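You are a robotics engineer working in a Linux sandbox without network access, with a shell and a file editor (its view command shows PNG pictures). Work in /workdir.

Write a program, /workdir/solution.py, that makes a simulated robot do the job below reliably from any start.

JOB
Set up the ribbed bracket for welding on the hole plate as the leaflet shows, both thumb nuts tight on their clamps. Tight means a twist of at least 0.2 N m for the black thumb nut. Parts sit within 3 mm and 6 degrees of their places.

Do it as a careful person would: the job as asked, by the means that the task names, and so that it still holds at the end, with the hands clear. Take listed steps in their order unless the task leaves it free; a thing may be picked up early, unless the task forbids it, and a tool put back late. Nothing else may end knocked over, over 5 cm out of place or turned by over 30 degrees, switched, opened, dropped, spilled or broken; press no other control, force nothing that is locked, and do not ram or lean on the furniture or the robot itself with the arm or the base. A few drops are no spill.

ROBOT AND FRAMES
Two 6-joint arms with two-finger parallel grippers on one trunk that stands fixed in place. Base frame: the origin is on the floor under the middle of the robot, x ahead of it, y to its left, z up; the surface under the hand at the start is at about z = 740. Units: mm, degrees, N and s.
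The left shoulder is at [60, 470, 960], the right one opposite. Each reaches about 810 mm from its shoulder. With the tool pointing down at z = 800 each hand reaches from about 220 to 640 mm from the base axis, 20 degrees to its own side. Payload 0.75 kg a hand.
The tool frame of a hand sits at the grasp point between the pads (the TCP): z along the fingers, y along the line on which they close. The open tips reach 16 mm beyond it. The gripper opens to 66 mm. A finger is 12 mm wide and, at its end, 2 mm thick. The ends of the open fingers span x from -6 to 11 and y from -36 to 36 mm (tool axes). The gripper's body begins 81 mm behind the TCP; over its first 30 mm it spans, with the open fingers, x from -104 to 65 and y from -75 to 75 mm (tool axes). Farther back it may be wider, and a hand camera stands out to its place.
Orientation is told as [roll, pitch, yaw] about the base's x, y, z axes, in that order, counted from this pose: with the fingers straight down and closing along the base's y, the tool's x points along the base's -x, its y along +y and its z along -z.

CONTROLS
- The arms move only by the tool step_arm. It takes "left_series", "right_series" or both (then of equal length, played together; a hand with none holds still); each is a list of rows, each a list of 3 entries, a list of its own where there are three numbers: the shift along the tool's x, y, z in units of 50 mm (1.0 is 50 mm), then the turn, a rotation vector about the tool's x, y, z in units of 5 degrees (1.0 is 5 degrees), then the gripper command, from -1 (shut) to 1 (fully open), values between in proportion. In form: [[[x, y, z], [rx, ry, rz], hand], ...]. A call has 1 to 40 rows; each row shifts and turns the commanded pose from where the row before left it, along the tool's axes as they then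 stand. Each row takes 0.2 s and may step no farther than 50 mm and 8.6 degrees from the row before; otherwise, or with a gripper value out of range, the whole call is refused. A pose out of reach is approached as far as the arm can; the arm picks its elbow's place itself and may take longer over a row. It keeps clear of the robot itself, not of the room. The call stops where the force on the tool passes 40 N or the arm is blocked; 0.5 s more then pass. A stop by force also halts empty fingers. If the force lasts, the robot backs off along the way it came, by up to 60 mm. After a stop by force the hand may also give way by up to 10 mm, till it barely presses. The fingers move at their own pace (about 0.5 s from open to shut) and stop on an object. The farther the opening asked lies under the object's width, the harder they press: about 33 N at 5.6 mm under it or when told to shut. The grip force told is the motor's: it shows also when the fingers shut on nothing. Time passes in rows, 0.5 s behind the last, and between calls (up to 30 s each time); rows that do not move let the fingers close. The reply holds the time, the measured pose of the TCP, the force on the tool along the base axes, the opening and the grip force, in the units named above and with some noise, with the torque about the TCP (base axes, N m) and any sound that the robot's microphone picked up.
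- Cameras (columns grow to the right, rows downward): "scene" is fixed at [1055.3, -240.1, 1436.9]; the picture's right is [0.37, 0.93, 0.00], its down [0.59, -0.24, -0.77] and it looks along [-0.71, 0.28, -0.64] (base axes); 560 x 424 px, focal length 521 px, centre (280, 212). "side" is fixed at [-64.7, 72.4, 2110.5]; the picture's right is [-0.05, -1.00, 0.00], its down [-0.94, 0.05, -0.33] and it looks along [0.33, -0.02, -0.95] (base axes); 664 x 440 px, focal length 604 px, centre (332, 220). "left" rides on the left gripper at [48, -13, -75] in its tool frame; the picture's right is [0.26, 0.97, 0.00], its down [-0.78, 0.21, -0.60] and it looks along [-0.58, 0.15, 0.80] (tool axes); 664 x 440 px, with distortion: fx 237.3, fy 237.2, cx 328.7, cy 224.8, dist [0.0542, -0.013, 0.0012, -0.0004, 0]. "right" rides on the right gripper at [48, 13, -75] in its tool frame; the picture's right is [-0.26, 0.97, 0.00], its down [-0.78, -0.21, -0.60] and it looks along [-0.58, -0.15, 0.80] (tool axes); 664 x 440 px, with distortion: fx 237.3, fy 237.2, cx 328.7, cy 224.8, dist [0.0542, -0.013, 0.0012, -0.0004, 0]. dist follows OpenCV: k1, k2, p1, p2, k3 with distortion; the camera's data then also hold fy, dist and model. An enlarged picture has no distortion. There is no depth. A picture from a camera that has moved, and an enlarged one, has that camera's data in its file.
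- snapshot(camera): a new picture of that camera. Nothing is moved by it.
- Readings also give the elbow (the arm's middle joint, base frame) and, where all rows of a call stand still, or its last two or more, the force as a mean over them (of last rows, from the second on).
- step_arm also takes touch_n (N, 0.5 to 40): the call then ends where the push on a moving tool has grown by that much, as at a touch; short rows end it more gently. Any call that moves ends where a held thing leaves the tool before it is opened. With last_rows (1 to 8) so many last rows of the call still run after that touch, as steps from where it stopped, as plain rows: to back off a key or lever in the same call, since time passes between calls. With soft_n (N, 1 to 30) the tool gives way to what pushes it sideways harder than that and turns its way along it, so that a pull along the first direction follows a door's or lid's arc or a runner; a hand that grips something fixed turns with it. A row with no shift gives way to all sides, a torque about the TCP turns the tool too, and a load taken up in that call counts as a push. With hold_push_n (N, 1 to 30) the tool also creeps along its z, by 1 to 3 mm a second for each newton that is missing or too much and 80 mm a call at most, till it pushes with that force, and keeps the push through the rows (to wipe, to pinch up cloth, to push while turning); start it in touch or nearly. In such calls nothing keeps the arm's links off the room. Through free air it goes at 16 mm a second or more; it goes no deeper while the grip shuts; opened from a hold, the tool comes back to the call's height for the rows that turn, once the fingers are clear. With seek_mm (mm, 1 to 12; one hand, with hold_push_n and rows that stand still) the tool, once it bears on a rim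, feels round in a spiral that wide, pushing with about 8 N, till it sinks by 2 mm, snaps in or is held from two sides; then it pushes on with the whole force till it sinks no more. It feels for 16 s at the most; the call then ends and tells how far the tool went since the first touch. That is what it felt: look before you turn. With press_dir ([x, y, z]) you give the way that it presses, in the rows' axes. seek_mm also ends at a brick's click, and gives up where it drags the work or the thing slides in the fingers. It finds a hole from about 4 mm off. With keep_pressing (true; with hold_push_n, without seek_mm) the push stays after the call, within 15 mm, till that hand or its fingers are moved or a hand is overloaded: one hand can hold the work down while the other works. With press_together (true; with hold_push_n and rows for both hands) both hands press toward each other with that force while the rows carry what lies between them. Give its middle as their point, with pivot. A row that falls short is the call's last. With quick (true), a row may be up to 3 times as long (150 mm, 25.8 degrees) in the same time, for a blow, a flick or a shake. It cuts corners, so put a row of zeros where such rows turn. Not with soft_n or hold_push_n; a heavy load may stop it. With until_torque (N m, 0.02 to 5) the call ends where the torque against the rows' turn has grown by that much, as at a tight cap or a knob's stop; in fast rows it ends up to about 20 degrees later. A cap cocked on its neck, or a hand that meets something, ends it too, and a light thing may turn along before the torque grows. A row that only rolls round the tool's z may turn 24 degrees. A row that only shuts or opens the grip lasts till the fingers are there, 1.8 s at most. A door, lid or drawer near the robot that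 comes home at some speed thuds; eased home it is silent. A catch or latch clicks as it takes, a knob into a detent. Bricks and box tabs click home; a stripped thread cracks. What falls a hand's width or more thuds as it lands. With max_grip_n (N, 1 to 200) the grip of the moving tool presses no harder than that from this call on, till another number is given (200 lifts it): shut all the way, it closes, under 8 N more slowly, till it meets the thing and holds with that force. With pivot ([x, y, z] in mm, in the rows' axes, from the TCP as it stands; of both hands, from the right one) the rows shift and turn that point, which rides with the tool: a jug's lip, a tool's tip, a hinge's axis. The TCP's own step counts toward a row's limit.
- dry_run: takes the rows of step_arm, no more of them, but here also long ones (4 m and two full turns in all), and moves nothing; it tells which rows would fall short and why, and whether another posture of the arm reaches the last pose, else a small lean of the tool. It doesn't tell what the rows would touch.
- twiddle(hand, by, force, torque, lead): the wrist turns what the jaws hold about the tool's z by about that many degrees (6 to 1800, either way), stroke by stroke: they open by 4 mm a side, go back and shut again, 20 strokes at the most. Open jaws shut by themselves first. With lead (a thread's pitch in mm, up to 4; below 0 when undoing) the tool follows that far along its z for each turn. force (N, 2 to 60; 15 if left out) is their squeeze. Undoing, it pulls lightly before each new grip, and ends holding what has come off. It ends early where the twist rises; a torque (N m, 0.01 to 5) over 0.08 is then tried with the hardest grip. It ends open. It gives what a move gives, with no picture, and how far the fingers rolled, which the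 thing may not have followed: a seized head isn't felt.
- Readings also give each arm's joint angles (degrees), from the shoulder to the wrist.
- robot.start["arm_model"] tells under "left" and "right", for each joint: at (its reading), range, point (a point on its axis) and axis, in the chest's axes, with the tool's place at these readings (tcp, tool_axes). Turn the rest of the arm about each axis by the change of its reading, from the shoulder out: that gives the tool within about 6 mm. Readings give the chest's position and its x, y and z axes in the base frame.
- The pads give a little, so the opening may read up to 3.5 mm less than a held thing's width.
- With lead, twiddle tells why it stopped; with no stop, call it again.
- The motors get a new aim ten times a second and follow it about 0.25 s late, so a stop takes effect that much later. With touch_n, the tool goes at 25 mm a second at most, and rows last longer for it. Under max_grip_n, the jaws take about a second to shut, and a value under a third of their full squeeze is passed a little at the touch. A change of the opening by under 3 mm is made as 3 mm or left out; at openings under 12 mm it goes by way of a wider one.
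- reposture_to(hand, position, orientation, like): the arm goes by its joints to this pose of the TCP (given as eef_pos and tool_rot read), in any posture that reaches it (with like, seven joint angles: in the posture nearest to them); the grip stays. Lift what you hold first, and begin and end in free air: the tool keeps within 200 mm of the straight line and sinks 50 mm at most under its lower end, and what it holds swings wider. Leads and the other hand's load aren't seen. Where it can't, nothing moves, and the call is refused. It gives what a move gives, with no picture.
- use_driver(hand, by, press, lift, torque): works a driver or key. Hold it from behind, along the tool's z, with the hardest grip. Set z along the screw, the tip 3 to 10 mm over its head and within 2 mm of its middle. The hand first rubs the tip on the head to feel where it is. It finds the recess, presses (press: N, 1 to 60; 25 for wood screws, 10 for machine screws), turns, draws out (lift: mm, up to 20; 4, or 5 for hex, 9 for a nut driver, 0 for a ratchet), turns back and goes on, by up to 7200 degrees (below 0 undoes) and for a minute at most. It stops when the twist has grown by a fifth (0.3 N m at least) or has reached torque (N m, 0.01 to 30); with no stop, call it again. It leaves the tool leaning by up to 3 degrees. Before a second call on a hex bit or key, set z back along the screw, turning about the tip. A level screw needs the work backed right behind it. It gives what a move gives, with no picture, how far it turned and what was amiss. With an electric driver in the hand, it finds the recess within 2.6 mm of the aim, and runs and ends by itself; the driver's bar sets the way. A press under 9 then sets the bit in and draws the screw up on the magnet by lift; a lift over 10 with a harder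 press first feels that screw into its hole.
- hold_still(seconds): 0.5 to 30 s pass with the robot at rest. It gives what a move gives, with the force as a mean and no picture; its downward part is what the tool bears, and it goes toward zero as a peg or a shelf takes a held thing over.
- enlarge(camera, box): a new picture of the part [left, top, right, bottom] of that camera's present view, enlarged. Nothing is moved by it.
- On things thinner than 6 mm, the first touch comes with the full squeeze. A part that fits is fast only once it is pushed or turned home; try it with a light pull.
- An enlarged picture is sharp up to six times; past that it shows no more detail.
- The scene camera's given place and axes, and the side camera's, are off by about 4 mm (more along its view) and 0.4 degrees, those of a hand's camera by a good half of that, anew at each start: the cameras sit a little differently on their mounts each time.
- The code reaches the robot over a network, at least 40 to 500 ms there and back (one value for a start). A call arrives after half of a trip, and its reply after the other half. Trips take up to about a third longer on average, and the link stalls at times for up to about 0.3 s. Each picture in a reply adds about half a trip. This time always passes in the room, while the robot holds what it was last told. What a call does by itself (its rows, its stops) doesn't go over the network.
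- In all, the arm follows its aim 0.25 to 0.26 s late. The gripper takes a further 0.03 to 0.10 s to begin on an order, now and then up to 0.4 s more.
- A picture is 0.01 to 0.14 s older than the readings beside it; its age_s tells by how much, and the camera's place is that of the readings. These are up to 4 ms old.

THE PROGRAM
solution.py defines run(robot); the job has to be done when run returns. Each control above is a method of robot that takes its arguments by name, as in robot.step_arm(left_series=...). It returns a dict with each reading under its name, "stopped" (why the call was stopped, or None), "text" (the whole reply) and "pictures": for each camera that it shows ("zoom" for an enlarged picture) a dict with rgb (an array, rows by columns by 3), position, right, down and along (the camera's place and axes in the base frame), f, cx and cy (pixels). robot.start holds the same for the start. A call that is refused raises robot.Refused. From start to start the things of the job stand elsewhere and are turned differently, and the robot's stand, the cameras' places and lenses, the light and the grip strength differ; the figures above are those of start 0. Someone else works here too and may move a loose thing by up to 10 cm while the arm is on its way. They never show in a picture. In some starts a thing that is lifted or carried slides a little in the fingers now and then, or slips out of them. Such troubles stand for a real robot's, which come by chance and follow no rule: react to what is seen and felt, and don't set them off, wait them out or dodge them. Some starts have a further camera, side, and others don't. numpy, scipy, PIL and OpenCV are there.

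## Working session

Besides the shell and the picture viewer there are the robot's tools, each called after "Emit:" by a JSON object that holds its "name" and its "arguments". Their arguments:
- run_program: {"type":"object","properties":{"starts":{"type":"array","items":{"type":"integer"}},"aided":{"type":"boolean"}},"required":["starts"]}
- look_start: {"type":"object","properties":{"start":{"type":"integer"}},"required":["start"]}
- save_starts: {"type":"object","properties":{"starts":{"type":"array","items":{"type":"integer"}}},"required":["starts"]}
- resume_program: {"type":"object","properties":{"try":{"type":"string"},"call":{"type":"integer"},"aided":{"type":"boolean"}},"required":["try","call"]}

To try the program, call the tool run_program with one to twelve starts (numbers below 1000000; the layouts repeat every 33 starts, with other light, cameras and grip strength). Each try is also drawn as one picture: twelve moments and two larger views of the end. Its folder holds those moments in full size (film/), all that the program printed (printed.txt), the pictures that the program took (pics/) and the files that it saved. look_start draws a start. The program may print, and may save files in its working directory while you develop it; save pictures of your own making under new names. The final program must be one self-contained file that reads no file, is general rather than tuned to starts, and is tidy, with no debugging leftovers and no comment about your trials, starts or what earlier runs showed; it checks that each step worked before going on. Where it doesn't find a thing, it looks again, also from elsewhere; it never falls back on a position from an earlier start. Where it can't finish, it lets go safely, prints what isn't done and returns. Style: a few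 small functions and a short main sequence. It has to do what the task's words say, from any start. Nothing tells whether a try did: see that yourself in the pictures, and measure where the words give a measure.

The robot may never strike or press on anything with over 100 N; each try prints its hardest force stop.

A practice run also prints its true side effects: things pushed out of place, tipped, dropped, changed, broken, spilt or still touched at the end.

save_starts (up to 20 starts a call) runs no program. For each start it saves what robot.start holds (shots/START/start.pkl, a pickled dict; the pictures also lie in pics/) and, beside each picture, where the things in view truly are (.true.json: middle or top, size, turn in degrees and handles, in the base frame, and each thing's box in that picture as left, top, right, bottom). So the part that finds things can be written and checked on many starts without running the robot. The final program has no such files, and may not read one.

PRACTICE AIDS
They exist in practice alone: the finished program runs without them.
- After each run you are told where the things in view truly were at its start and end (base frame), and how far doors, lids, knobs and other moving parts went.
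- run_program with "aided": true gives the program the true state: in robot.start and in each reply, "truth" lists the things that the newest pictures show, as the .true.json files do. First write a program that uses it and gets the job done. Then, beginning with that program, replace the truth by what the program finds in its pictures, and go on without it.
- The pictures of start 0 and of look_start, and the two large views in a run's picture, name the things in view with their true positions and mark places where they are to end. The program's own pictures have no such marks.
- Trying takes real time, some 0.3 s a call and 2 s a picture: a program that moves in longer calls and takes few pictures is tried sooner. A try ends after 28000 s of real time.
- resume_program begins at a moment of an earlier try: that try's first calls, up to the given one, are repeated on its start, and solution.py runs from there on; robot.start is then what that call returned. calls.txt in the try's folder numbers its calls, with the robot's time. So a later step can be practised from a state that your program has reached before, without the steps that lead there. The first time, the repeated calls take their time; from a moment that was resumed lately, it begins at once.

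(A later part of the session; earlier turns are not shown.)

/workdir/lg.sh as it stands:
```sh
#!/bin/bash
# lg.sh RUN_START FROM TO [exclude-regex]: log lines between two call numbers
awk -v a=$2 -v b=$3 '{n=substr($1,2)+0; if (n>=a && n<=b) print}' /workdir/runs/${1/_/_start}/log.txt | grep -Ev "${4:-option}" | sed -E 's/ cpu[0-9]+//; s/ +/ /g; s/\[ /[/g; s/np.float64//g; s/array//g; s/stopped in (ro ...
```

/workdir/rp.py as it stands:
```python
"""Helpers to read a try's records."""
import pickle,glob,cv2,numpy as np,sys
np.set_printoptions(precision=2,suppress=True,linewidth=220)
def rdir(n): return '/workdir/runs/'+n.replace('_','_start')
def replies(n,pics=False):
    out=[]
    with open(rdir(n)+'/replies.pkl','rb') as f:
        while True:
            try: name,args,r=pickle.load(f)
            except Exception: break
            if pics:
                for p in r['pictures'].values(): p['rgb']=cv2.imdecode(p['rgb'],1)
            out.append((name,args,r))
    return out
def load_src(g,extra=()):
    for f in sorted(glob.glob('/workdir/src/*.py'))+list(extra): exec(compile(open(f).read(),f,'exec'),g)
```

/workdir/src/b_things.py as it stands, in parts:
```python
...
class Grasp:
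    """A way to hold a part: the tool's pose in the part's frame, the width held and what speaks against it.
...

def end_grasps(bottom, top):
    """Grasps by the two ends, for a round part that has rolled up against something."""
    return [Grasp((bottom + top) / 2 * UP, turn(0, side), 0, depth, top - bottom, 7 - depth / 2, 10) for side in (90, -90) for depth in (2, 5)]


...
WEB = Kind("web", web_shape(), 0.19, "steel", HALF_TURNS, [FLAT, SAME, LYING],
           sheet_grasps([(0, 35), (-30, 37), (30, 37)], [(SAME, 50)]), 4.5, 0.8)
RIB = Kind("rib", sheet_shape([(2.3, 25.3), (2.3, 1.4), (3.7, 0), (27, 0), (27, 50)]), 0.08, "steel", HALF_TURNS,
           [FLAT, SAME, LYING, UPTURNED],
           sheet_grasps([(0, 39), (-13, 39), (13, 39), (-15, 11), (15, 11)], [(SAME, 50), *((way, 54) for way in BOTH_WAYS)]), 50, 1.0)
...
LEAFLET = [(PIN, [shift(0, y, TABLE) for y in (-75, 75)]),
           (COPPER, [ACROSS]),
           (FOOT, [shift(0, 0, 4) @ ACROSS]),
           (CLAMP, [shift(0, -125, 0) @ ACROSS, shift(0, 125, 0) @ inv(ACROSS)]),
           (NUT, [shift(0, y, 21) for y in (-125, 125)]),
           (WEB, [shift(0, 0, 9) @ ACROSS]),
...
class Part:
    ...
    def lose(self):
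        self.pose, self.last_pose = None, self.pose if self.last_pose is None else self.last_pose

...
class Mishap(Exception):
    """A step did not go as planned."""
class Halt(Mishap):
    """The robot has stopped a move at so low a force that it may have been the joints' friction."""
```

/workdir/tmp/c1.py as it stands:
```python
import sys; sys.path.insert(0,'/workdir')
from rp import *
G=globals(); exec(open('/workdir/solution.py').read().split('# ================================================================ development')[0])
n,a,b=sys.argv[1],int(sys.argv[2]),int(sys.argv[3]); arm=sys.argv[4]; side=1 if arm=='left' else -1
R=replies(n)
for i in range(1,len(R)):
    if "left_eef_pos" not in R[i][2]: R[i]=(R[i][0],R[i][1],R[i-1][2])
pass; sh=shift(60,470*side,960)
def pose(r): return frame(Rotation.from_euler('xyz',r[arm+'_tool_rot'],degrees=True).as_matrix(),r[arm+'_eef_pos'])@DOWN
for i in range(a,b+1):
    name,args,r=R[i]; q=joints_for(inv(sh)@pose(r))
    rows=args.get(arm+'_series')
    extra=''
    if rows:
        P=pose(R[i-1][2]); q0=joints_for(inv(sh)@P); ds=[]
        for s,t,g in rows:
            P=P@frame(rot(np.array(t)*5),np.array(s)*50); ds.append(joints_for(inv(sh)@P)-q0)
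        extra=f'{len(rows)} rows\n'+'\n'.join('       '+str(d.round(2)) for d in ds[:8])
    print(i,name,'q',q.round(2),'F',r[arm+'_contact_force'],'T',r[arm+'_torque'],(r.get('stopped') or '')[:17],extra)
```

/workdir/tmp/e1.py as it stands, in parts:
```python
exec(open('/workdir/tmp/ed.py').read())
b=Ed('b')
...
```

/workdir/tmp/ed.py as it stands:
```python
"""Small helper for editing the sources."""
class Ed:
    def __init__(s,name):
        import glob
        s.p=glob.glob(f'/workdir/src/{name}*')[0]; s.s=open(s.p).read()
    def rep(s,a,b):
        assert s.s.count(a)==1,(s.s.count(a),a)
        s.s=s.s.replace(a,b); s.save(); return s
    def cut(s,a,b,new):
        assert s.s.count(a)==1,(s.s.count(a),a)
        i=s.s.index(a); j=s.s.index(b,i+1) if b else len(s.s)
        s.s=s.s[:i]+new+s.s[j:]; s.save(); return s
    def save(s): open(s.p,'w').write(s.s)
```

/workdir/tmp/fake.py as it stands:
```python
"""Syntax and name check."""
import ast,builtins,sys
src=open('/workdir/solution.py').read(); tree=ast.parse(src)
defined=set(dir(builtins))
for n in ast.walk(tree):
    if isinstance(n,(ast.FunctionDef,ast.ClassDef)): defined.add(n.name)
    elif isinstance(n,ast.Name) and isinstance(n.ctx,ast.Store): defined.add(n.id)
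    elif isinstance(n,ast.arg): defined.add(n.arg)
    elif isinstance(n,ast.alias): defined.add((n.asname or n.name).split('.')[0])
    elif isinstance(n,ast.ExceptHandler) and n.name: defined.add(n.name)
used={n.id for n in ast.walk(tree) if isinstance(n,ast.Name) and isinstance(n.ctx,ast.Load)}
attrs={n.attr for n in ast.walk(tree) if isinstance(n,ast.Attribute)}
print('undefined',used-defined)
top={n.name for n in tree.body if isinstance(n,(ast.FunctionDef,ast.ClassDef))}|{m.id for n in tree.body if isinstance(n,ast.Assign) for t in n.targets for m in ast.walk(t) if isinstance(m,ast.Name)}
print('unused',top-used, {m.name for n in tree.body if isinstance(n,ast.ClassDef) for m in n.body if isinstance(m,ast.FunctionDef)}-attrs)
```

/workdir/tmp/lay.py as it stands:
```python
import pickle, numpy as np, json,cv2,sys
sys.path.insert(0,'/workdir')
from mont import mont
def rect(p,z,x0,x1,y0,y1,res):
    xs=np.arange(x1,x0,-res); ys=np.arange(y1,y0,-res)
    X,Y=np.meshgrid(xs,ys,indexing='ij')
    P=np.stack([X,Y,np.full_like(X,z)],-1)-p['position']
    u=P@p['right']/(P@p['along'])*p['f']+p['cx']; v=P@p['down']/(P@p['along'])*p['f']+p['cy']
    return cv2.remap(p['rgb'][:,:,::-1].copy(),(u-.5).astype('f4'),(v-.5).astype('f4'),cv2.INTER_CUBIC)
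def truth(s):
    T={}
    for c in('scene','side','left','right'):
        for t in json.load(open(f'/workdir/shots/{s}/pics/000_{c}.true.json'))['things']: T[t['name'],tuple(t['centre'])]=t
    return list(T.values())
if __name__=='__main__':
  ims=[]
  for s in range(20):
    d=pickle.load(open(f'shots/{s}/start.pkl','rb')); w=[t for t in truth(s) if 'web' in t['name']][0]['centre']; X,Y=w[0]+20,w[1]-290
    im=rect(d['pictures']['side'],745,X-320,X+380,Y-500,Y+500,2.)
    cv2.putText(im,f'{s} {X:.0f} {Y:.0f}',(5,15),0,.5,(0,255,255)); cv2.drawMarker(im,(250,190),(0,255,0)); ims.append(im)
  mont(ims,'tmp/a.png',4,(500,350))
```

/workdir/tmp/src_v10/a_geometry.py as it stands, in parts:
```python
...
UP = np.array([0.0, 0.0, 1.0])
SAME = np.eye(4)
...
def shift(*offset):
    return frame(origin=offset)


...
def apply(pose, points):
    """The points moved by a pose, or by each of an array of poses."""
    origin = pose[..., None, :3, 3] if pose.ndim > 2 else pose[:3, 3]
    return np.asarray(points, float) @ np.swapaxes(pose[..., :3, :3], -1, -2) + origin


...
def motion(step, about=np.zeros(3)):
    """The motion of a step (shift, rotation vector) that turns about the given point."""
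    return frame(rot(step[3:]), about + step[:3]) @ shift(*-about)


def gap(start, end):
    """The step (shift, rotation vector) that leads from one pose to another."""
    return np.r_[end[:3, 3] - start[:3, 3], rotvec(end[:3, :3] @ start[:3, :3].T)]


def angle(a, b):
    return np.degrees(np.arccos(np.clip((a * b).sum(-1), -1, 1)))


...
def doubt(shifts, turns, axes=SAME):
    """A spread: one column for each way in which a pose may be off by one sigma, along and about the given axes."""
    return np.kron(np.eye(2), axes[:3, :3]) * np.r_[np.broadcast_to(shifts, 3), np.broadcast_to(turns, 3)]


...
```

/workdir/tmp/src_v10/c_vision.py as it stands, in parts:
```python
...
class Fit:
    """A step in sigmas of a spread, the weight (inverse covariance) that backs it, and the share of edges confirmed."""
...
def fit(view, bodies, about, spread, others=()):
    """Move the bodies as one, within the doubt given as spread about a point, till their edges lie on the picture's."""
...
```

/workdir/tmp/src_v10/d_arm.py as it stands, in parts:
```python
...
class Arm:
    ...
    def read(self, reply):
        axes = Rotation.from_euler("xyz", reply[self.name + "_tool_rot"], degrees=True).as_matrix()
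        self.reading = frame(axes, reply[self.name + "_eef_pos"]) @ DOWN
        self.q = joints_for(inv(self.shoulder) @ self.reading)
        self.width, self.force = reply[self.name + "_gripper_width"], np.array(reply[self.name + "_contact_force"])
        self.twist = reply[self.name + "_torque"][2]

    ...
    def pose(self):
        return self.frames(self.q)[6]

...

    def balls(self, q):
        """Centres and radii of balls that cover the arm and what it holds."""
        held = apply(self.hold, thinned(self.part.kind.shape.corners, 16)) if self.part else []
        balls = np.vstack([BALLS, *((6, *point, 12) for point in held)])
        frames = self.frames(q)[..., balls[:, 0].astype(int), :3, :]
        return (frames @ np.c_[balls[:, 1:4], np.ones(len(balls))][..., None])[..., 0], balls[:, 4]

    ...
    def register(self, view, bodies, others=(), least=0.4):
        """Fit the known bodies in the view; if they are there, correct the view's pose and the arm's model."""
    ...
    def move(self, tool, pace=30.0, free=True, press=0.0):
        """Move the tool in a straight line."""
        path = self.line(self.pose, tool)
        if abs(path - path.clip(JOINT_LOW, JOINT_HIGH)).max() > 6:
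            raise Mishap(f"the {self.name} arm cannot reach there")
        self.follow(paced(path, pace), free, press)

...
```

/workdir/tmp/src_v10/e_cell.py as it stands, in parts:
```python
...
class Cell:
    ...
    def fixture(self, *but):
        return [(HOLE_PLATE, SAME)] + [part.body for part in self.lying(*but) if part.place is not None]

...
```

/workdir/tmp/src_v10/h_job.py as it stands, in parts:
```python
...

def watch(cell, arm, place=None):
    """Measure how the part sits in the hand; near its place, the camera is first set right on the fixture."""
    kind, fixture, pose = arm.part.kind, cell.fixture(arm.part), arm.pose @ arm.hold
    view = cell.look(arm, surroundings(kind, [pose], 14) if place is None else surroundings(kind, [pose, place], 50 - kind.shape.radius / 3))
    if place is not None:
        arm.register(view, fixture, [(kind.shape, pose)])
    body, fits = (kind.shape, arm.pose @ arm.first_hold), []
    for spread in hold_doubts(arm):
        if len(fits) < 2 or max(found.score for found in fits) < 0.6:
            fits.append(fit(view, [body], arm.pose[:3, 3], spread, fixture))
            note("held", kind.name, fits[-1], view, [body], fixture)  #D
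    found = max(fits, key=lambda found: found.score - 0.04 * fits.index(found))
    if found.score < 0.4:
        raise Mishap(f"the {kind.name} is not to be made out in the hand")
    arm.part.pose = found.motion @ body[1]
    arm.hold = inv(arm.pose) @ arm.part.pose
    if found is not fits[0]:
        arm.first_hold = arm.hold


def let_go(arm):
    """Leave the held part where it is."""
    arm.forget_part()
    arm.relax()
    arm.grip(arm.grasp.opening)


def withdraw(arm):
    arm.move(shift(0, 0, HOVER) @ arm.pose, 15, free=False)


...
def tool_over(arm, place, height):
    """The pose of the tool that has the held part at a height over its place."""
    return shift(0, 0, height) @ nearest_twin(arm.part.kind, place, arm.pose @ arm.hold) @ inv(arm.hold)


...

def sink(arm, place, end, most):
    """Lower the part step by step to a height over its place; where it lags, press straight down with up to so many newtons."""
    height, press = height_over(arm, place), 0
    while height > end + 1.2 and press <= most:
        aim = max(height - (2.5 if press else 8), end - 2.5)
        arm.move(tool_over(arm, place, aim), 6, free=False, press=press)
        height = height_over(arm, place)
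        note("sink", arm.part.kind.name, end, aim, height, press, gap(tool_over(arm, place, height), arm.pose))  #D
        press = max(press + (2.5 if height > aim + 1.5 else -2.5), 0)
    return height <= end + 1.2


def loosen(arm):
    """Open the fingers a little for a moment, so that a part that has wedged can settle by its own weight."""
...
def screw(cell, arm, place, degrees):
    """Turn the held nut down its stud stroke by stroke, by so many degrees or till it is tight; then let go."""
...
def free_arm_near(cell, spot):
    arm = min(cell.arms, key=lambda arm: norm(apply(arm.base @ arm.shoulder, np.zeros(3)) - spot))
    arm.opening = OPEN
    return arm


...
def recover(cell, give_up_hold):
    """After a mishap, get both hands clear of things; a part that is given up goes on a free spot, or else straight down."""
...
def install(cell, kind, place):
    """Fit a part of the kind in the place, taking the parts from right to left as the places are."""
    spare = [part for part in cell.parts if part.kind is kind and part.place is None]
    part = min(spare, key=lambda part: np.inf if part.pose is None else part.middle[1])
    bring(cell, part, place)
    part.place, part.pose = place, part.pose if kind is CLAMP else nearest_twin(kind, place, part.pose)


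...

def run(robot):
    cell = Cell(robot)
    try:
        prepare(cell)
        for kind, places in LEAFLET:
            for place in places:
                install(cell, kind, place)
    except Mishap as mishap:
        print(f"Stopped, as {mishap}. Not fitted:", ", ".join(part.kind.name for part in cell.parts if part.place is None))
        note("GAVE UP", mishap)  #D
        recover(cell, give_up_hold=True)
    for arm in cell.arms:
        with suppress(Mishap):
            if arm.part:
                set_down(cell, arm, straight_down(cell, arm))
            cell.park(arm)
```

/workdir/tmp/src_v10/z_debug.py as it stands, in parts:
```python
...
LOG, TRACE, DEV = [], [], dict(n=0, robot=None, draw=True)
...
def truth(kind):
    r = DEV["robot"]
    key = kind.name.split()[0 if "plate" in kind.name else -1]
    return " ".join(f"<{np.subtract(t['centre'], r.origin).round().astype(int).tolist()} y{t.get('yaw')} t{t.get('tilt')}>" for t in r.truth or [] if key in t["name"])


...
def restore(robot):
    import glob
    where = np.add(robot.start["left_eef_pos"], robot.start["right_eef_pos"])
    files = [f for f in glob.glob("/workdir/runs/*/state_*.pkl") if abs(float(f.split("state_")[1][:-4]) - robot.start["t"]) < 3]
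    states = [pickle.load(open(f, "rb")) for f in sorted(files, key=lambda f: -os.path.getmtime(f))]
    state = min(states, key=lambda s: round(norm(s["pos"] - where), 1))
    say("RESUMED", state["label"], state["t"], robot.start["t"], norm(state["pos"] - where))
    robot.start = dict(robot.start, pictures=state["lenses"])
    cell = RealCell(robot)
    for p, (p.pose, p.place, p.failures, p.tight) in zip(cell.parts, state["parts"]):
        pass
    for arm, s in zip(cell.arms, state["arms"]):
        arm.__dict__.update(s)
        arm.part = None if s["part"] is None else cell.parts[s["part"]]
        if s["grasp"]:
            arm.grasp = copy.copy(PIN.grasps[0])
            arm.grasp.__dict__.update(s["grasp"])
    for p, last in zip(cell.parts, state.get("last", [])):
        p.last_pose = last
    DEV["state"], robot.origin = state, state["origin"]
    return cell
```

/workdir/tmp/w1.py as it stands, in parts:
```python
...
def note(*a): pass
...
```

```bash
cd /workdir; cat > tmp/e2.py <<'E'
exec(open('/workdir/tmp/ed.py').read())
b=Ed('b')
b.rep('''    """The robot has stopped a move at so low a force that it may have been the joints' friction."""
''','''    """The robot has stopped a move at so low a force that it may have been the joints' friction."""


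class Setback(Exception):
    """A part that was fitted has been upset."""
''')
d=Ed('d')
d.rep('''    def balls(self, q):
''','''    def stretch(self, spot):
        """How far a spot is from the shoulder."""
        return norm((self.base @ self.shoulder)[:3, 3] - spot)

    def balls(self, q):
''')
h=Ed('h')
h.rep('''def watch(cell, arm, place=None):
''','''def check_web(cell, view, held):
    """Till the first rib braces it, the web stands loose; once it has been tipped, it no longer counts as fitted."""
    for web in [part for part in cell.parts if part.place is not None][-1:]:
        if web.kind is WEB:
            found = fit(view, [web.body], web.pose[:3, 3], doubt(0.4, (0.3, 12, 0.3)), [*cell.fixture(web), held])
            note("loose web", web.kind.name, found, view, [web.body], [*cell.fixture(web), held])  #D
            if found.score < 0.42 or angle(found.motion[:3, 2], UP) > 7:
                web.place, web.pose = None, found.motion @ web.pose
                if found.score < 0.42:
                    web.lose()
                raise Setback


def watch(cell, arm, place=None):
''')
h.rep('''        arm.register(view, fixture, [(kind.shape, pose)])
    body, fits''','''        arm.register(view, fixture, [(kind.shape, pose)])
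        check_web(cell, view, (kind.shape, pose))
    body, fits''')
h.rep('''def sink(arm, place, end, most):
''','''def misses_web(arm, place, height):
    """Whether a rib's slot is about to miss the web; put right while it bears on it, the rib would drag the web over."""
    return arm.part.kind is RIB and 23.2 < height < 30 and abs(gap(tool_over(arm, place, height), arm.pose)[0]) > 1.5


def sink(arm, place, end, most):
''')
h.rep('''        press = max(press + (2.5 if height > aim + 1.5 else -2.5), 0)
''','''        press = max(press + (2.5 if height > aim + 1.5 else -2.5), 0)
        if misses_web(arm, place, height):
            arm.move(shift(0, 0, 3) @ arm.pose, 6, free=False)
            break
''')
h.rep("key=lambda arm: norm(apply(arm.base @ arm.shoulder, np.zeros(3)) - spot))","key=lambda arm: arm.stretch(spot))")
h.rep('''def run(robot):
''','''def vacant(cell, kind, places):
    """The places of a step that are yet to be filled; the ribs begin where an arm reaches best, and so is steadiest."""
    places = [place for place in places if not any(part.place is place for part in cell.parts)]
    return sorted(places, key=lambda place: min(arm.stretch(place[:3, 3]) for arm in cell.arms)) if kind is RIB else places


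def build(cell):
    """Fit the parts in the leaflet's order; after a setback, go back to the part that was upset."""
    for _ in range(4):
        with suppress(Setback):
            for kind, places in LEAFLET:
                for place in vacant(cell, kind, places):
                    install(cell, kind, place)
            return
        note("SETBACK", truth(WEB))  #D
        recover(cell, give_up_hold=True)
    raise Mishap("the web does not stay upright")


def run(robot):
''')
h.rep('''        for kind, places in LEAFLET:
            for place in places:
                install(cell, kind, place)
    except''','''        build(cell)
    except''')
E
python3 tmp/e2.py; python3 build.py; python3 tmp/fake.py; cat tmp/drop.py; cat build.py
```

```text
2399 lines
undefined set()
unused {'LOG'} {'__init__', '__getattr__'}


# practice only: lets parts fall on purpose, to exercise the recovery
MOST_FAILURES = 5
real_order, real_lift, real_search_views = Arm.order, lift, search_views
DROP = dict(armed=None, done=set(), rng=None)
CHANCE = {"locating pin": .25, "copper plate": .25, "foot plate": .25, "strap clamp": .35, "thumb nut": .35, "web": .4, "rib": .55, "top plate": .6, "weld boss": .45}


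def let_fall(arm):
    say("DROPPING", arm.part.kind.name, apply(arm.pose @ arm.hold, arm.part.kind.shape.middle))
    DROP["armed"] = None
    arm.robot.step_arm(**{arm.name + "_series": [[[0, 0, 0], [0, 0, 0], float(2 * min(max(arm.width + 6, 13), OPEN) / OPEN - 1)]]})
    part = arm.forget_part()
    part.lose()
    arm.in_step = False
    raise Mishap(f"the {part.kind.name} was let fall")


def order(arm, aims):
    if DROP["armed"] and arm.part and arm.load and len(aims) > 5:
        real_order(arm, aims[:max(1, int(len(aims) * DROP["armed"]))])
        let_fall(arm)
    real_order(arm, aims)


Arm.order = order


def lift(cell, arm):
    if DROP["rng"] is None:
        DROP["rng"] = np.random.default_rng(int(abs(cell.robot.start["left_eef_pos"][0] * 10 + cell.robot.start["right_eef_pos"][1] * 1000)))
    rng, part, first = DROP["rng"], arm.part, id(arm.part) not in DROP["done"]
    DROP["done"].add(id(part))
    real_lift(cell, arm)
    if first and rng.random() < CHANCE[part.kind.name]:
        if rng.random() < 0.25:
            let_fall(arm)
        DROP["armed"] = rng.uniform(0.1, 1)


def search_views(cell, part):
    views = real_search_views(cell, part)
    if part.last_pose is not None:
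        yield next(views)
    DROP["surveys"] = DROP.get("surveys", 0) + 1
    if DROP["surveys"] <= 3:
        yield from views


def screw(cell, arm, place, degrees):
    part = arm.part
    real_screw(cell, arm, place, min(degrees, 200))
    part.tight = True
"""build.py [final | EXPERIMENT.py]"""
import glob, sys, re
arg = sys.argv[1] if len(sys.argv) > 1 else None
files = sorted(glob.glob('/workdir/src/*.py'))
if arg == 'final':
    text = ''.join(open(f).read() for f in files if 'z_debug' not in f)
    text = ''.join(l for l in text.splitlines(True) if not l.rstrip().endswith('#D'))
else:
    text = ''.join(open(f).read() for f in files) + (open(arg).read() if arg else '') + '\n\nrun = develop(run)\n'
open('/workdir/solution.py', 'w').write(text)
print(len(text.splitlines()), 'lines')
```

```bash
cd /workdir; cat > tmp/e3.py <<'E'
exec(open('/workdir/tmp/ed.py').read())
h=Ed('h')
h.cut('''    for web in [part for part in cell.parts if part.place is not None][-1:]:''','''def watch(cell''','''    web = [part for part in cell.parts if part.place is not None][-1]
    if web.kind is WEB:
        found = fit(view, [web.body], web.pose[:3, 3], doubt(0.4, (0.3, 12, 0.3)), [*cell.fixture(web), held])
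        note("loose web", web.kind.name, found, view, [web.body], [*cell.fixture(web), held])  #D
        fallen = found.score < 0.42
        if fallen or angle(found.motion[:3, 2], UP) > 7:
            web.place, web.pose = None, found.motion @ web.pose
            if fallen:
                web.lose()
            raise Setback


''')
h.rep('''        check_web(cell, view, (kind.shape, pose))
''','''        if kind is RIB:
            check_web(cell, view, (kind.shape, pose))
''')
z=Ed('z')
z.rep('''state["parts"]):
        pass
''','''state["parts"]):
        p.place = next((q for k, places in LEAFLET for q in places if k is p.kind and p.place is not None and np.allclose(q, p.place)), None)
''')
E
python3 tmp/e3.py; python3 build.py
```

```text
2401 lines
```

Emit:
{"name": "resume_program", "arguments": {"try": "033_start74", "call": 949, "aided": true}}

```text
start 74: the program ran to its end; ended at 2167 s after 50 calls; force stops 0; side effects: none; picture: runs/034_start74/film.png
truly, at the start (base frame, mm): copper backing plate middle [403.0, -237.0, 752.0], turned -90.0 degrees; bracket foot plate middle [513.0, -241.0, 752.0], turned -92.0 degrees; bracket top plate middle [626.0, -258.0, 753.0], turned -86.0 degrees; bracket web middle [520.0, 360.0, 775.0], turned -90.0 degrees; bracket rib middle [598.0, 426.0, 770.0], turned 0.0 degrees; bracket rib middle [598.0, 382.0, 770.0], turned 0.0 degrees; bracket rib middle [598.0, 338.0, 770.0], turned 0.0 degrees; bracket rib middle [598.0, 294.0, 770.0], turned 0.0 degrees; locating pin middle [452.0, 354.0, 766.0], turned 115.0 degrees; weld boss middle [544.0, 236.0, 750.0], turned 39.0 degrees; strap clamp middle [453.0, 282.0, 747.0], turned -54.0 degrees; locating pin middle [724.0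, 462.0, 766.0], turned -120.0 degrees; weld boss middle [601.0, 263.0, 755.0], turned 170.0 degrees; strap clamp middle [346.0, 39.0, 747.0], turned 110.0 degrees; black thumb nut middle [431.0, -41.0, 748.0], turned 52.0 degrees; black thumb nut middle [348.0, 171.0, 748.0], turned 149.0 degrees
truly, at the end (base frame, mm): copper backing plate middle [540.0, 70.0, 767.0], turned 90.0 degrees; bracket foot plate middle [540.0, 70.0, 772.0], turned -90.0 degrees; bracket top plate middle [540.0, 70.0, 827.0], turned -90.0 degrees; bracket web middle [540.0, 70.0, 799.0], turned 90.0 degrees; bracket rib middle [540.0, 118.0, 799.0], turned 0.0 degrees; bracket rib middle [540.0, 86.0, 799.0], turned 0.0 degrees; bracket rib middle [540.0, 54.0, 799.0], turned 0.0 degrees; bracket rib middle [540.0, 22.0, 799.0], turned 0.0 degrees; locating pin middle [540.0, -5.0, 766.0], turned 169.0 degrees; weld boss middle [541.0, 129.0, 834.0], turned 57.0 degrees; strap clamp middle [540.0, 185.0, 775.0], turned 90.0 degrees; locating pin middle [540.0, 145.0, 766.0], turned -124.0 degrees; weld boss middle [540.0, 11.0, 834.0], turned -161.0 degrees; strap clamp middle [540.0, -46.0, 775.0], turned -90.0 degrees; black thumb nut middle [540.0, -55.0, 794.0], turned -136.0 degrees; black thumb nut middle [540.0, 195.0, 794.0], turned -74.0 degrees
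Stopped, as the resumed step is over. Not fitted:
```

```bash
cd /workdir; W=200 ./lg.sh 034_74 0 60 'option|settle|register|held'; cat tmp/mock.py
```

```text
[0 t2050] RESUMED weld boss 2050.00 2050.40 0.41
[0 t2050] CHECKPOINT weld boss call 0
[0 t2050] plan weld boss 0.76 ('left', 'fit', ([0., 0., 8.]), 22, 15, 15)
[5 t2058] close weld boss #1 score 0.09 n209 [1.12 -4.47 1.23 -0.01 -0.03 0. ]
[5 t2058] close weld boss #2 score 0.16 n212 [21.91 13.31 -2.76 -0.04 0.08 -0. ]
[5 t2058] MISHAP the weld boss is not where it was seen <[25, 165, -14] y90.0 t90> <[0, -59, 69] y-160.0 t0>
[13 t2075] plan weld boss 22.03 ('left', 'set down', ([0., 0., 4.]), 20, 16, 0)
[15 t2088] close weld boss #3 score 0.53 n171 [0.23 1.72 -0.34 -0.96 0.39 1.48]
[15 t2088] telltale weld boss 0.29 0.09
[19 t2096] gripped left 18.60 20 [-0.38 -0.63 -0.37 -0.07 0.21 -0.06]
[21 t2099] leg weld boss 16.29 set down
[26 t2116] plan weld boss 4.25 ('left', 'fit', ([0., 0., 8.]), 22, 45, 45)
[28 t2122] close weld boss #6 score 0.77 n201 [-0.9 -0.03 -1.91 -0.19 0.07 0.49]
[28 t2122] telltale weld boss 0.42 0.18
[33 t2131] gripped left 20.50 22 [0.72 -0.77 -0.52 -0.09 0.12 -0.03]
[35 t2133] leg weld boss 2.55 fit
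[40 t2147] sink weld boss 0.00 1.89 3.05 0 [-0.19 0.47 0.03 -0.1 0.18 0. ]
[41 t2149] sink weld boss 0.00 -2.50 0.61 0 [1.16 0.66 -0.1 -0.13 -0.51 0. ]
[42 t2149] inserted weld boss 1.27 0.78 0.00
[47 t2156] confirm weld boss #19 score 0.63 n220 [0.31 0.42 0.51 -0.16 -0.2 -0. ]
[47 t2156] confirmed weld boss [0.53 0.56] <[1, 59, 69] y57.0 t0> <[0, -59, 69] y-161.0 t0>
[47 t2156] GAVE UP the resumed step is over
[50 t2167] end
"""Runs the job on a mock robot with perfect sight, to catch plain errors. mock.py START [MISHAP_RATE]"""
import os,sys
os.environ['OMP_NUM_THREADS']='1'
exec(open('/workdir/tmp/p1.py').read().split("if __name__")[0])
VERB=int(os.environ.get('V',0))
def note(what,*a):
    if what in ('plan','leg','MISHAP','GAVE UP','RECOVERY FAILED','nut','tow') or VERB: print(f'{ROBOT.t:.0f}',what,*[np.round(x,1) if isinstance(x,(float,np.ndarray)) else x for x in a if not isinstance(x,(list,Fit,View))])
def trace(*a): pass
def truth(k): return ""
def checkpoint(*a): pass
class Mock:
    Refused=KeyError
    def __init__(s,start):
        s.start=start; s.t=0; s.cmd={}; s.q={}; s.w={'left':66,'right':66}; s.target={}; s.cell=None; s.turned=0
        for n,side in (('left',1),('right',-1)):
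            s.q[n]=PARKED.copy(); s.cmd[n]=shift(60,470*side,960)@chain(PARKED)[6]
    def go(s,n):
        arm=[a for a in s.cell.arms if a.name==n][0]
        o=joints_for(inv(arm.shoulder)@s.cmd[n]); own,load=torques(o,arm.load)
        bal=o+SAG*own+GIVE*load; fr=FRICTION+FRICTION_RISE*abs(own+load)
        s.q[n]=s.q[n].clip(bal-fr,bal+fr)
        s.short|= o[1]>-8.8 or o[2]<1
    def reply(s):
        r=dict(t=s.t,stopped=None,text='out of reach' if s.short else '')
        for n,side in (('left',1),('right',-1)):
            p=shift(60,470*side,960)@chain(s.q[n])[6]
            r[n+'_tool_rot']=Rotation.from_matrix((p@DOWN)[:3,:3]).as_euler('xyz',degrees=True); r[n+'_eef_pos']=p[:3,3]
            r[n+'_gripper_width']=s.w[n]; r[n+'_contact_force']=[0,0,0]; r[n+'_torque']=[0,0,0]
        return r
    def step_arm(s,**k):
        s.short=False
        (key,rows),=[(a,b) for a,b in k.items() if a.endswith('series')]; n=key[:-7]
        assert 1<=len(rows)<=40
        for a,b,g in rows:
            assert norm(a)<=1 and norm(b)<=8.6/5 and -1<=g<=1
            s.cmd[n]=s.cmd[n]@frame(rot(np.array(b)*5),np.array(a)*50); s.go(n); s.t+=.2
        s.w[n]=max(33*(g+1),s.target.get(n,0)-1.2) if g<-0.99 else 33*(g+1); s.t+=.8
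        return s.reply()
    def reposture_to(s,hand,position,orientation,like):
        s.short=False
        s.cmd[hand]=frame(Rotation.from_euler('xyz',orientation,degrees=True).as_matrix(),position)@DOWN; s.go(hand); s.t+=2
        return s.reply()
class FakeView:
    def __init__(s,pose): s.pose=pose
rng=np.random.default_rng(0); RATE=float(sys.argv[2]) if len(sys.argv)>2 else 0
def fit(view,bodies,about,spread,others=()):
    return Fit(about,spread,score=0.9 if rng.random()>RATE else 0.1,count=200)
Cell.look=lambda s,arm,points: FakeView(arm.pose@arm.mount)
Arm.register=lambda *a,**k: True
def sightings(cell,kind,views,area,apart,least,hints=()):
    for p in cell.parts:
        if p.kind is kind and p.pose is None: yield 0.6,p.last_pose
real_take=take_hold
def take_hold(cell,arm,part,grasp,tool):
    ROBOT.target[arm.name]=grasp.width; real_take(cell,arm,part,grasp,tool)
real_look=look_at_place
def look_at_place(cell,arm,part,place):
    real_look(cell,arm,part,place)
    if part.kind is NUT: part.pose=part.pose.copy(); part.pose[2,3]=max(21,part.pose[2,3]-2)
real_wind=wind
def wind(arm,tools,pieces,twists):
    real_wind(arm,tools,pieces,[-9]*3); twists+=[0.3,0.3] if arm.part.pose[2,3]<21.5 else [0]
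real_sink=sink
def sink(arm,place,end,most):
    ok=real_sink(arm,place,end,most); arm.move(tool_over(arm,place,end),6,free=False); return ok
real_set=set_down
def set_down(cell,arm,tool):
    part=arm.part; pose=tool@arm.hold; real_set(cell,arm,tool); part.pose=pose
real_tow=tow
def tow(cell,part,arm,*a):
    ROBOT.target[arm.name]=0; real_tow(cell,part,arm,*a)
wake_up=survey=lambda cell: None
calibrate=lambda cell,arm: None
RealCell=Cell
for s in sys.argv[1].split(','):
    cell=truecell(int(s)); ROBOT=Mock(cell.robot.start); ROBOT.cell=cell; ROBOT.short=False
    cell.robot=ROBOT
    for a in cell.arms: a.robot=ROBOT; a.read(ROBOT.reply())
    for a in cell.arms: a.reposture(PARKED)
    Cell=lambda robot: cell
    t=time.process_time(); run(ROBOT); Cell=RealCell
    print('START',s,'sim time',round(ROBOT.t),'cpu',round(time.process_time()-t),'left',[p.kind.name for p in cell.parts if p.place is None])
```

```bash
cd /workdir; python3 - <<'E'
s=open('tmp/mock.py').read()
s=s.replace('''def fit(view,bodies,about,spread,others=()):
''','''TIPS=[]
def fit(view,bodies,about,spread,others=()):
    if abs(spread[4,4]-12)<1e-6 and os.environ.get('TIP'):
        TIPS.append(1)
        if len(TIPS)==2: print('tipping'); return Fit(about,spread,np.r_[0,0,0,0,1.5,0],score=0.6,count=200)
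        if len(TIPS)==4: print('falling'); return Fit(about,spread,score=0.2,count=200)
''').replace("'nut','tow')","'nut','tow','SETBACK')").replace("RealCell=Cell\n","RealCell=RealCell\nreal_screw0=real_screw\ndef screw(cell,arm,place,degrees):\n    part=arm.part; let_go(arm); withdraw(arm); part.pose=place; part.tight=True\n").replace("t=time.process_time(); run(ROBOT); Cell=RealCell","t=time.process_time(); DEV['robot']=None; run(ROBOT); Cell=RealCell")
open('tmp/mock2.py','w').write(s)
E
head -20 tmp/sv.py; export OMP_NUM_THREADS=1; time TIP=1 python3 tmp/mock2.py 0,10 2>&1 | cut -c1-170 | grep -vE "pin|clamp|nut|copper|foot" | tail -80
```

```text
import sys; sys.path.insert(0,'/workdir'); sys.path.insert(0,'/workdir/tmp')
from rp import *
from lay import truth as layout
load_src(globals())
Cell,install,prepare=RealCell,real_install,real_prepare
NAMES={'copper backing plate':COPPER,'bracket foot plate':FOOT,'bracket top plate':TOP,'bracket web':WEB,'bracket rib':RIB,'locating pin':PIN,'weld boss':BOSS,'strap clamp':CLAMP,'black thumb nut':NUT}
def things(s):
    T=layout(s); w=[t for t in T if 'web' in t['name']][0]['centre']; O=np.array([w[0]+20,w[1]-290,765])
    return O,[(NAMES[t['name']],np.array(t['centre'])-O,t['yaw'],t['tilt']) for t in T]
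def views(run,s):
    out=[]
    for v in pickle.load(open(f'/workdir/runs/{run}_start{s}/survey.pkl','rb'))['views']:
        V=View(v['pic'],v['pose']); V.clear=v['clear']; out.append(V)
    return out
STARTS=[0,1,3,5,7,8,9,10,12,14]
358 plan web 0.1 ('left', 'fit', array([ 0.,  0., 35.]), 4, 5, 5)
368 leg web 0.1 fit
386 plan rib 0.9 ('left', 'fit', array([13.,  0., 39.]), 4, 15, 15)
397 leg rib 0.2 fit
406 SETBACK 
421 plan web inf None
421 MISHAP no hand can take the web 
434 plan web inf None
434 MISHAP no hand can take the web 
448 plan web inf None
448 MISHAP no hand can take the web 
462 plan web inf None
462 MISHAP no hand can take the web 
476 plan web inf None
476 MISHAP no hand can take the web 
490 plan web inf None
490 MISHAP no hand can take the web 
503 plan web inf None
503 MISHAP no hand can take the web 
517 plan web inf None
517 MISHAP no hand can take the web 
Stopped, as a web could not be fitted: no hand can take the web. Not fitted: web, rib, rib, rib, rib, top plate, weld boss, weld boss
517 GAVE UP a web could not be fitted: no hand can take the web
START 0 sim time 524 cpu 21 left ['web', 'rib', 'rib', 'rib', 'rib', 'top plate', 'weld boss', 'weld boss']
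356 plan web 1.5 ('left', 'fit', array([ 0.,  0., 35.]), 4, 25, 25)
369 leg web 1.0 fit
386 plan rib 1.3 ('left', 'fit', array([13.,  0., 39.]), 4, 20, 20)
406 leg rib 0.3 fit
falling
411 SETBACK 
440 plan rib 0.9 ('left', 'fit', array([13.,  0., 39.]), 4, 15, 15)
450 leg rib 0.3 fit
480 plan rib 2.0 ('left', 'fit', array([13.,  0., 39.]), 4, 20, 20)
491 leg rib 0.7 fit
514 plan rib 5.5 ('left', 'fit', array([13.,  0., 39.]), 4, 30, 30)
525 leg rib 3.0 fit
549 plan rib 3.4 ('left', 'fit', array([-13.,   0.,  39.]), 4, 25, 25)
567 leg rib 1.7 fit
591 plan top plate 3.7 ('right', 'fit', array([7., 0., 3.]), 56, 28, 35)
611 leg top plate 2.0 fit
627 plan weld boss 4.6 ('left', 'fit', array([0., 0., 8.]), 22, 30, 60)
648 leg weld boss 3.7 fit
665 plan weld boss 4.9 ('left', 'fit', array([0., 0., 8.]), 22, 25, 25)
669 MISHAP the weld boss lies another way round 
671 plan weld boss 24.5 ('left', 'set down', array([0., 0., 6.]), 22, 45, 45)
682 leg weld boss 19.0 set down
694 plan weld boss 4.9 ('left', 'fit', array([0., 0., 8.]), 22, 38, 55)
708 leg weld boss 3.1 fit
START 10 sim time 733 cpu 21 left []
real	0m43.665s
user	0m39.620s
sys	0m3.804s
```

```bash
cd /workdir; cat > tmp/e4.py <<'E'
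exec(open('/workdir/tmp/ed.py').read())
b=Ed('b')
b.rep('''def end_grasps(bottom, top):''','''def rim_grasps(top):
    """Shallow grasps with the fingers wide apart, for a sheet that leans over."""
    return [Grasp((0, 0, top - 5), SAME, pitch, 5, 4, 4, 24) for pitch in range(-60, 61, 10)]


def end_grasps(bottom, top):''')
b.rep("[(SAME, 50)]), 4.5, 0.8)","[(SAME, 50)]) + rim_grasps(50), 4.5, 0.8)")
E
python3 tmp/e4.py; python3 build.py; export OMP_NUM_THREADS=1; for t in 1.5 -3; do sed "s/0,0,0,0,1.5,0/0,0,0,0,$t,0/" tmp/mock2.py > tmp/mock3$t.py; (TIP=1 python3 tmp/mock3$t.py 0 2>&1 | cut -c1-170 | grep -vE "pin |clamp|nut|copper|foot|boss" > tmp/o$t.txt &) ; done; sleep 45; cat tmp/o1.5.txt tmp/o-3.txt
```

```text
2406 lines
358 plan web 0.1 ('left', 'fit', array([ 0.,  0., 35.]), 4, 5, 5)
368 leg web 0.1 fit
386 plan rib 0.9 ('left', 'fit', array([13.,  0., 39.]), 4, 15, 15)
397 leg rib 0.2 fit
tipping
406 SETBACK 
421 plan web 5.4 ('left', 'fit', array([ 0.,  0., 45.]), 4, 27, 20)
435 leg web 0.3 fit
449 plan rib 0.8 ('left', 'fit', array([13.,  0., 39.]), 4, 15, 15)
463 leg rib 0.2 fit
falling
469 SETBACK 
495 plan rib 0.8 ('left', 'fit', array([13.,  0., 39.]), 4, 15, 15)
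505 leg rib 0.2 fit
530 plan rib 0.8 ('left', 'fit', array([13.,  0., 39.]), 4, 15, 15)
544 leg rib 0.2 fit
572 plan rib 0.8 ('left', 'fit', array([13.,  0., 39.]), 4, 15, 15)
586 leg rib 0.2 fit
614 plan rib 1.0 ('left', 'fit', array([13.,  0., 39.]), 4, 15, 15)
628 leg rib 0.4 fit
655 plan top plate 2.7 ('right', 'fit', array([0., 0., 3.]), 56, 35, 35)
674 leg top plate 1.7 fit
START 0 sim time 881 cpu 31 left []
358 plan web 0.1 ('left', 'fit', array([ 0.,  0., 35.]), 4, 5, 5)
368 leg web 0.1 fit
386 plan rib 0.9 ('left', 'fit', array([13.,  0., 39.]), 4, 15, 15)
397 leg rib 0.2 fit
tipping
406 SETBACK 
421 plan web 5.4 ('left', 'fit', array([ 0.,  0., 45.]), 4, 37, 10)
430 leg web 0.1 fit
449 plan rib 0.8 ('left', 'fit', array([13.,  0., 39.]), 4, 15, 15)
463 leg rib 0.2 fit
falling
470 SETBACK 
495 plan rib 0.8 ('left', 'fit', array([13.,  0., 39.]), 4, 15, 15)
505 leg rib 0.2 fit
531 plan rib 0.8 ('left', 'fit', array([13.,  0., 39.]), 4, 15, 15)
545 leg rib 0.2 fit
573 plan rib 0.8 ('left', 'fit', array([13.,  0., 39.]), 4, 15, 15)
587 leg rib 0.2 fit
615 plan rib 1.0 ('left', 'fit', array([13.,  0., 39.]), 4, 15, 15)
629 leg rib 0.4 fit
656 plan top plate 2.7 ('right', 'fit', array([0., 0., 3.]), 56, 35, 35)
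674 leg top plate 1.7 fit
START 0 sim time 882 cpu 30 left []
```

```bash
cd /workdir; W=200 ./lg.sh 033_79 622 690 'option|settle|register|held'; python3 tmp/c1.py 033_79 636 668 right | grep -v '^   ' | cut -c1-200
```

```text
[626 t1410] confirm rib #220 score 0.76 n216 [0.17 -0.12 -0.39 -0.06 0.12 0.15]
[626 t1410] confirmed rib [0.28 0.44] <[1, 48, 34] y-180.0 t0> <[0, 16, 34] y-180.0 t0> <[0, -16, 34] y0.0 t0> <[0, -48, 34] y0.0 t0>
[626 t1410] CHECKPOINT top plate call 626
[626 t1410] plan top plate 10.49 ('right', 'fit', ([24., 0., 3.]), 56, 33, 40)
[629 t1423] close top plate #221 score 0.70 n553 [0.45 0.41 -0.05 0.12 0.72 0.07]
[632 t1430] gripped right 55.60 56 [0.47 0.51 0.18 0.17 -0.04 -0.2 ]
[636 t1434] leg top plate 2.47 fit
[640 t1441] STOPPED step_arm row 3 40N
[643 t1446] STOPPED step_arm row 5 40N
[644 t1448] STOPPED step_arm row 5 40N
[646 t1452] STOPPED step_arm row 7 40N
[646 t1452] MISHAP the right arm was row 7 40N
[649 t1456] leg top plate 2.47 fit
[652 t1462] STOPPED step_arm row 2 40N
[653 t1464] STOPPED step_arm row 7 40N
[655 t1468] STOPPED step_arm row 6 40N
[657 t1474] STOPPED step_arm row 11 40N
[657 t1474] MISHAP the right arm was row 11 40N
[662 t1482] STOPPED step_arm row 3 40N
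[663 t1484] STOPPED step_arm row 5 40N
[664 t1486] STOPPED step_arm row 6 40N
[665 t1488] STOPPED step_arm row 6 40N
[665 t1488] leg top plate 2.47 fit
[677 t1506] sink top plate 0.00 -0.54 1.54 0 [-0.02 -0.04 -0.09 0.16 -0. 0.03]
[678 t1508] sink top plate 0.00 -0.96 0.13 2.50 [0.18 -0.05 -0.09 0.15 -0.15 0.2 ]
[679 t1508] inserted top plate 0.36 0.18 0.00
[683 t1514] confirm top plate #234 score 0.80 n523 [0.02 -0.12 0.09 0.15 0.09 0.32]
[683 t1514] confirmed top plate [0.52 0.32] <[0, 0, 62] y-90.0 t0>
[683 t1514] CHECKPOINT weld boss call 683
[683 t1514] plan weld boss 1.29 ('left', 'fit', ([0., 0., 8.]), 22, 20, 20)
[689 t1530] close weld boss #235 score 0.81 n207 [0.05 0.04 -0.35 -0.12 -0.21 -0. ]
[689 t1530] telltale weld boss 0.45 0.10
636 enlarge q [ 13.96 -16.12  30.87  35.72  73.7   91.81] F [15.0, 4.3, -11.0] T [-0.07, -0.2, -0.12]  
637 step_arm q [ 13.94 -16.7   30.85  35.71  73.96  92.04] F [8.5, 2.3, -11.3] T [-0.02, -0.02, -0.01]  2 rows
638 step_arm q [ 18.94 -16.94  30.25  35.95  72.42  97.03] F [22.8, 7.8, -18.1] T [0.04, 0.08, -0.01]  4 rows
639 step_arm q [ 18.41 -17.09  31.29  35.86  71.85  97.13] F [15.7, 4.6, -5.3] T [-0.18, 0.11, 0.05]  2 rows
640 step_arm q [ 19.79 -17.21  31.27  35.48  71.67  98.74] F [-1.6, -1.6, -1.8] T [0.05, -0.03, -0.08] stopped in row 3  4 rows
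641 step_arm q [ 18.71 -18.05  30.67  36.14  72.01  97.81] F [23.9, 7.4, -10.9] T [-0.25, 0.19, 0.14]  3 rows
642 step_arm q [ 18.89 -18.16  31.77  36.14  71.46  97.08] F [14.0, 3.2, -4.1] T [-0.18, 0.05, 0.03]  2 rows
643 step_arm q [ 23.14 -18.51  29.47  35.73  71.9  103.06] F [2.4, 1.5, -0.4] T [0.0, 0.0, -0.08] stopped in row 5  5 rows
644 step_arm q [ 23.03 -19.16  29.16  35.6   72.22 102.95] F [-2.3, -0.7, -2.7] T [0.06, -0.13, -0.16] stopped in row 5  23 rows
645 step_arm q [ 22.94 -18.83  30.08  35.91  71.73 102.83] F [2.9, 0.4, 0.5] T [-0.33, 0.15, 0.18]  3 rows
646 step_arm q [ 23.16 -18.98  28.52  35.7   72.09 102.94] F [1.5, 0.7, -0.3] T [0.08, -0.11, -0.16] stopped in row 7  40 rows
647 step_arm q [ 22.98 -18.87  28.36  35.71  72.22 102.98] F [0.6, -1.0, -1.7] T [0.01, -0.08, -0.17]  
648 step_arm q [ 22.94 -19.62  27.31  35.66  73.93 103.71] F [12.3, 5.0, -11.2] T [0.1, -0.19, -0.14]  4 rows
649 reposture_to q [ 22.95 -19.9   27.71  35.45  73.35 103.88] F [20.0, 7.2, -5.4] T [-0.09, 0.24, 0.11]  
650 step_arm q [ 22.93 -19.86  27.57  35.49  73.63 103.91] F [2.7, 1.4, -5.0] T [-0.32, 0.15, 0.2]  2 rows
651 step_arm q [ 40.53 -21.56  26.69  37.82  63.24 116.42] F [19.7, 17.2, -16.4] T [-0.17, -0.06, 0.05]  10 rows
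652 step_arm q [ 40.5  -21.79  27.92  37.78  62.67 116.18] F [-7.1, -5.3, -3.0] T [-0.01, -0.15, -0.14] stopped in row 2  6 rows
653 step_arm q [ 40.54 -22.03  26.45  37.46  62.68 116.16] F [-2.4, -1.7, -2.0] T [0.09, -0.06, -0.15] stopped in row 7  7 rows
654 step_arm q [ 40.14 -21.98  27.13  37.96  62.56 116.04] F [3.0, 2.7, 0.1] T [-0.24, -0.15, -0.02]  3 rows
655 step_arm q [ 38.28 -22.04  27.36  37.39  63.88 114.68] F [-1.2, -2.1, -0.2] T [-0.08, 0.24, 0.19] stopped in row 6  8 rows
656 step_arm q [ 40.65 -22.15  28.33  38.    61.64 115.92] F [8.7, 5.5, -0.5] T [-0.32, 0.07, 0.18]  7 rows
657 step_arm q [ 38.63 -22.07  27.25  37.56  63.21 115.17] F [-5.8, -4.4, -1.5] T [0.06, -0.02, -0.13] stopped in row 11 12 rows
658 step_arm q [ 38.57 -22.13  27.43  37.59  63.09 115.12] F [-5.5, -4.8, -2.6] T [0.08, 0.03, -0.11]  
659 step_arm q [ 38.55 -22.2   27.57  37.96  62.76 115.05] F [8.9, 7.7, -3.0] T [-0.37, 0.09, 0.17]  2 rows
660 reposture_to q [ 38.54 -22.16  27.49  37.96  62.82 114.91] F [0.7, -0.2, -5.9] T [-0.04, -0.14, -0.14]  
661 step_arm q [ 38.53 -22.18  27.43  38.01  63.01 115.  ] F [-4.2, -2.3, -7.0] T [0.05, -0.13, -0.12]  2 rows
662 step_arm q [ 38.86 -22.3   28.36  40.11  63.22 111.41] F [8.9, 5.3, -1.0] T [-0.09, 0.22, 0.14] stopped in row 3  3 rows
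663 step_arm q [ 39.28 -22.37  27.62  43.9   64.85 107.83] F [9.9, 7.4, -1.3] T [-0.07, 0.19, 0.13] stopped in row 5  7 rows
664 step_arm q [ 38.71 -22.36  26.99  41.79  64.58 109.83] F [-3.8, -3.0, 0.4] T [-0.07, 0.21, 0.11] stopped in row 6  16 rows
665 step_arm q [ 38.93 -22.48  26.95  41.53  63.9  110.26] F [6.9, 5.2, 0.7] T [-0.32, -0.05, 0.11] stopped in row 6  40 rows
666 step_arm q [ 38.92 -22.26  26.43  41.61  64.01 110.76] F [2.2, 1.0, -5.1] T [-0.02, 0.04, -0.01]  2 rows
667 reposture_to q [ 38.93 -22.33  26.54  41.62  63.97 110.74] F [-0.5, -0.5, -5.4] T [0.08, -0.08, -0.18]  
668 step_arm q [ 39.76 -22.57  30.22  40.72  60.24 112.01] F [10.6, 8.4, -2.6] T [-0.13, 0.29, 0.2]  4 rows
```

```bash
cd /workdir; for d in runs/033_* runs/032_*; do echo -n "${d:5}: "; python3 - $d <<'E'
import sys,re
L=open(sys.argv[1]+'/log.txt').read().split('CHECKPOINT')
out=[]
for seg in L:
    if seg.startswith(' thumb nut'):
        w=re.findall(r'wind (\S+) (\S+) (\S+)',seg)
        out.append(' '.join(f"{a}/{b}" for a,b,c in w[-3:]))
print(' || '.join(out))
E
done; python3 build.py final; grep -nE "note|trace|truth|#D|DEV" solution.py; awk 'length>150' solution.py | wc -l; python3 -c "import ast;ast.parse(open('/workdir/solution.py').read())"
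```

```text
033_start31: 0.09/0.07 0.47/0.31 0.34/0.31 || 0.07/0.05 0.46/0.36 0.20/0.23
033_start66: 0.04/0.07 0.25/0.06 0.44/0.43 || 0.09/0.10 0.28/0.31 0.42/0.38
033_start69: -0.06/0.12 0.22/0.21 0.33/0.27 || 0.07/0.02 0.20/0.29 0.36/0.30
033_start70: 0.15/0.19 0.25/0.32 0.28/0.19 || 0.14/0.33 0.17/0.25 0.23/0.29
033_start71: 0.06/0.13 0.18/0.20 0.20/0.13 || 0.11/0.00 0.30/0.28 0.24/0.26
033_start72: 0.06/0.02 0.31/0.33 0.49/0.37 || 0.11/0.03 0.27/0.29 0.55/0.48
033_start73: 0.02/0.07 0.22/0.21 0.22/0.22 || 0.06/-0.01 0.26/0.17 0.42/0.27
033_start74: 0.04/0.02 0.24/0.04 0.28/0.21 || 0.15/0.18 0.24/0.16 0.30/0.15
033_start75: 0.11/0.12 0.24/0.22 0.31/0.28 || 0.13/0.15 0.23/0.19 0.31/0.28
033_start76: 0.10/0.06 0.28/0.25 0.34/0.28 || 0.11/0.03 0.35/0.20 0.24/0.21
033_start78: 0.12/0.12 0.22/0.31 0.33/0.26 || 0.13/0.12 0.20/0.17 0.35/0.34
033_start79: 0.01/0.07 0.24/0.19 0.50/0.54 || 0.08/-0.05 0.47/0.36 0.21/0.16
032_start29: 0.02/-0.03 0.24/0.23 0.53/0.55 || 0.05/0.03 0.22/0.21 0.50/0.46
032_start30: 0.15/0.12 0.19/0.14 0.32/0.19 || 0.10/0.08 0.22/0.17 0.27/0.18
032_start31: 
032_start32: 0.11/0.07 0.32/0.27 0.42/0.34 || 0.06/0.14 0.26/0.12 0.34/0.37
032_start34: 
032_start35: 0.05/0.08 0.44/0.34 0.31/0.27 || 0.16/-0.01 0.22/0.25 0.30/0.19
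032_start44: 
032_start47: 0.12/0.18 0.19/0.04 0.22/0.08 || 0.04/0.12 0.17/0.01 0.32/0.26
032_start53: 0.09/0.04 0.41/0.35 0.20/0.20 || 0.09/0.09 0.27/0.26 0.39/0.36
032_start55: 0.07/0.10 0.25/0.23 0.39/0.38 || 0.08/0.08 0.43/0.34 0.31/0.23
032_start58: 0.06/0.07 0.24/0.20 0.23/0.14 || 0.12/0.09 0.24/0.27 0.44/0.22
032_start61: 0.06/0.09 0.24/0.22 0.26/0.16 || 0.07/0.12 0.28/0.28 0.27/0.27
2167 lines
630:    width = np.sqrt(np.trace(metric))
0
```

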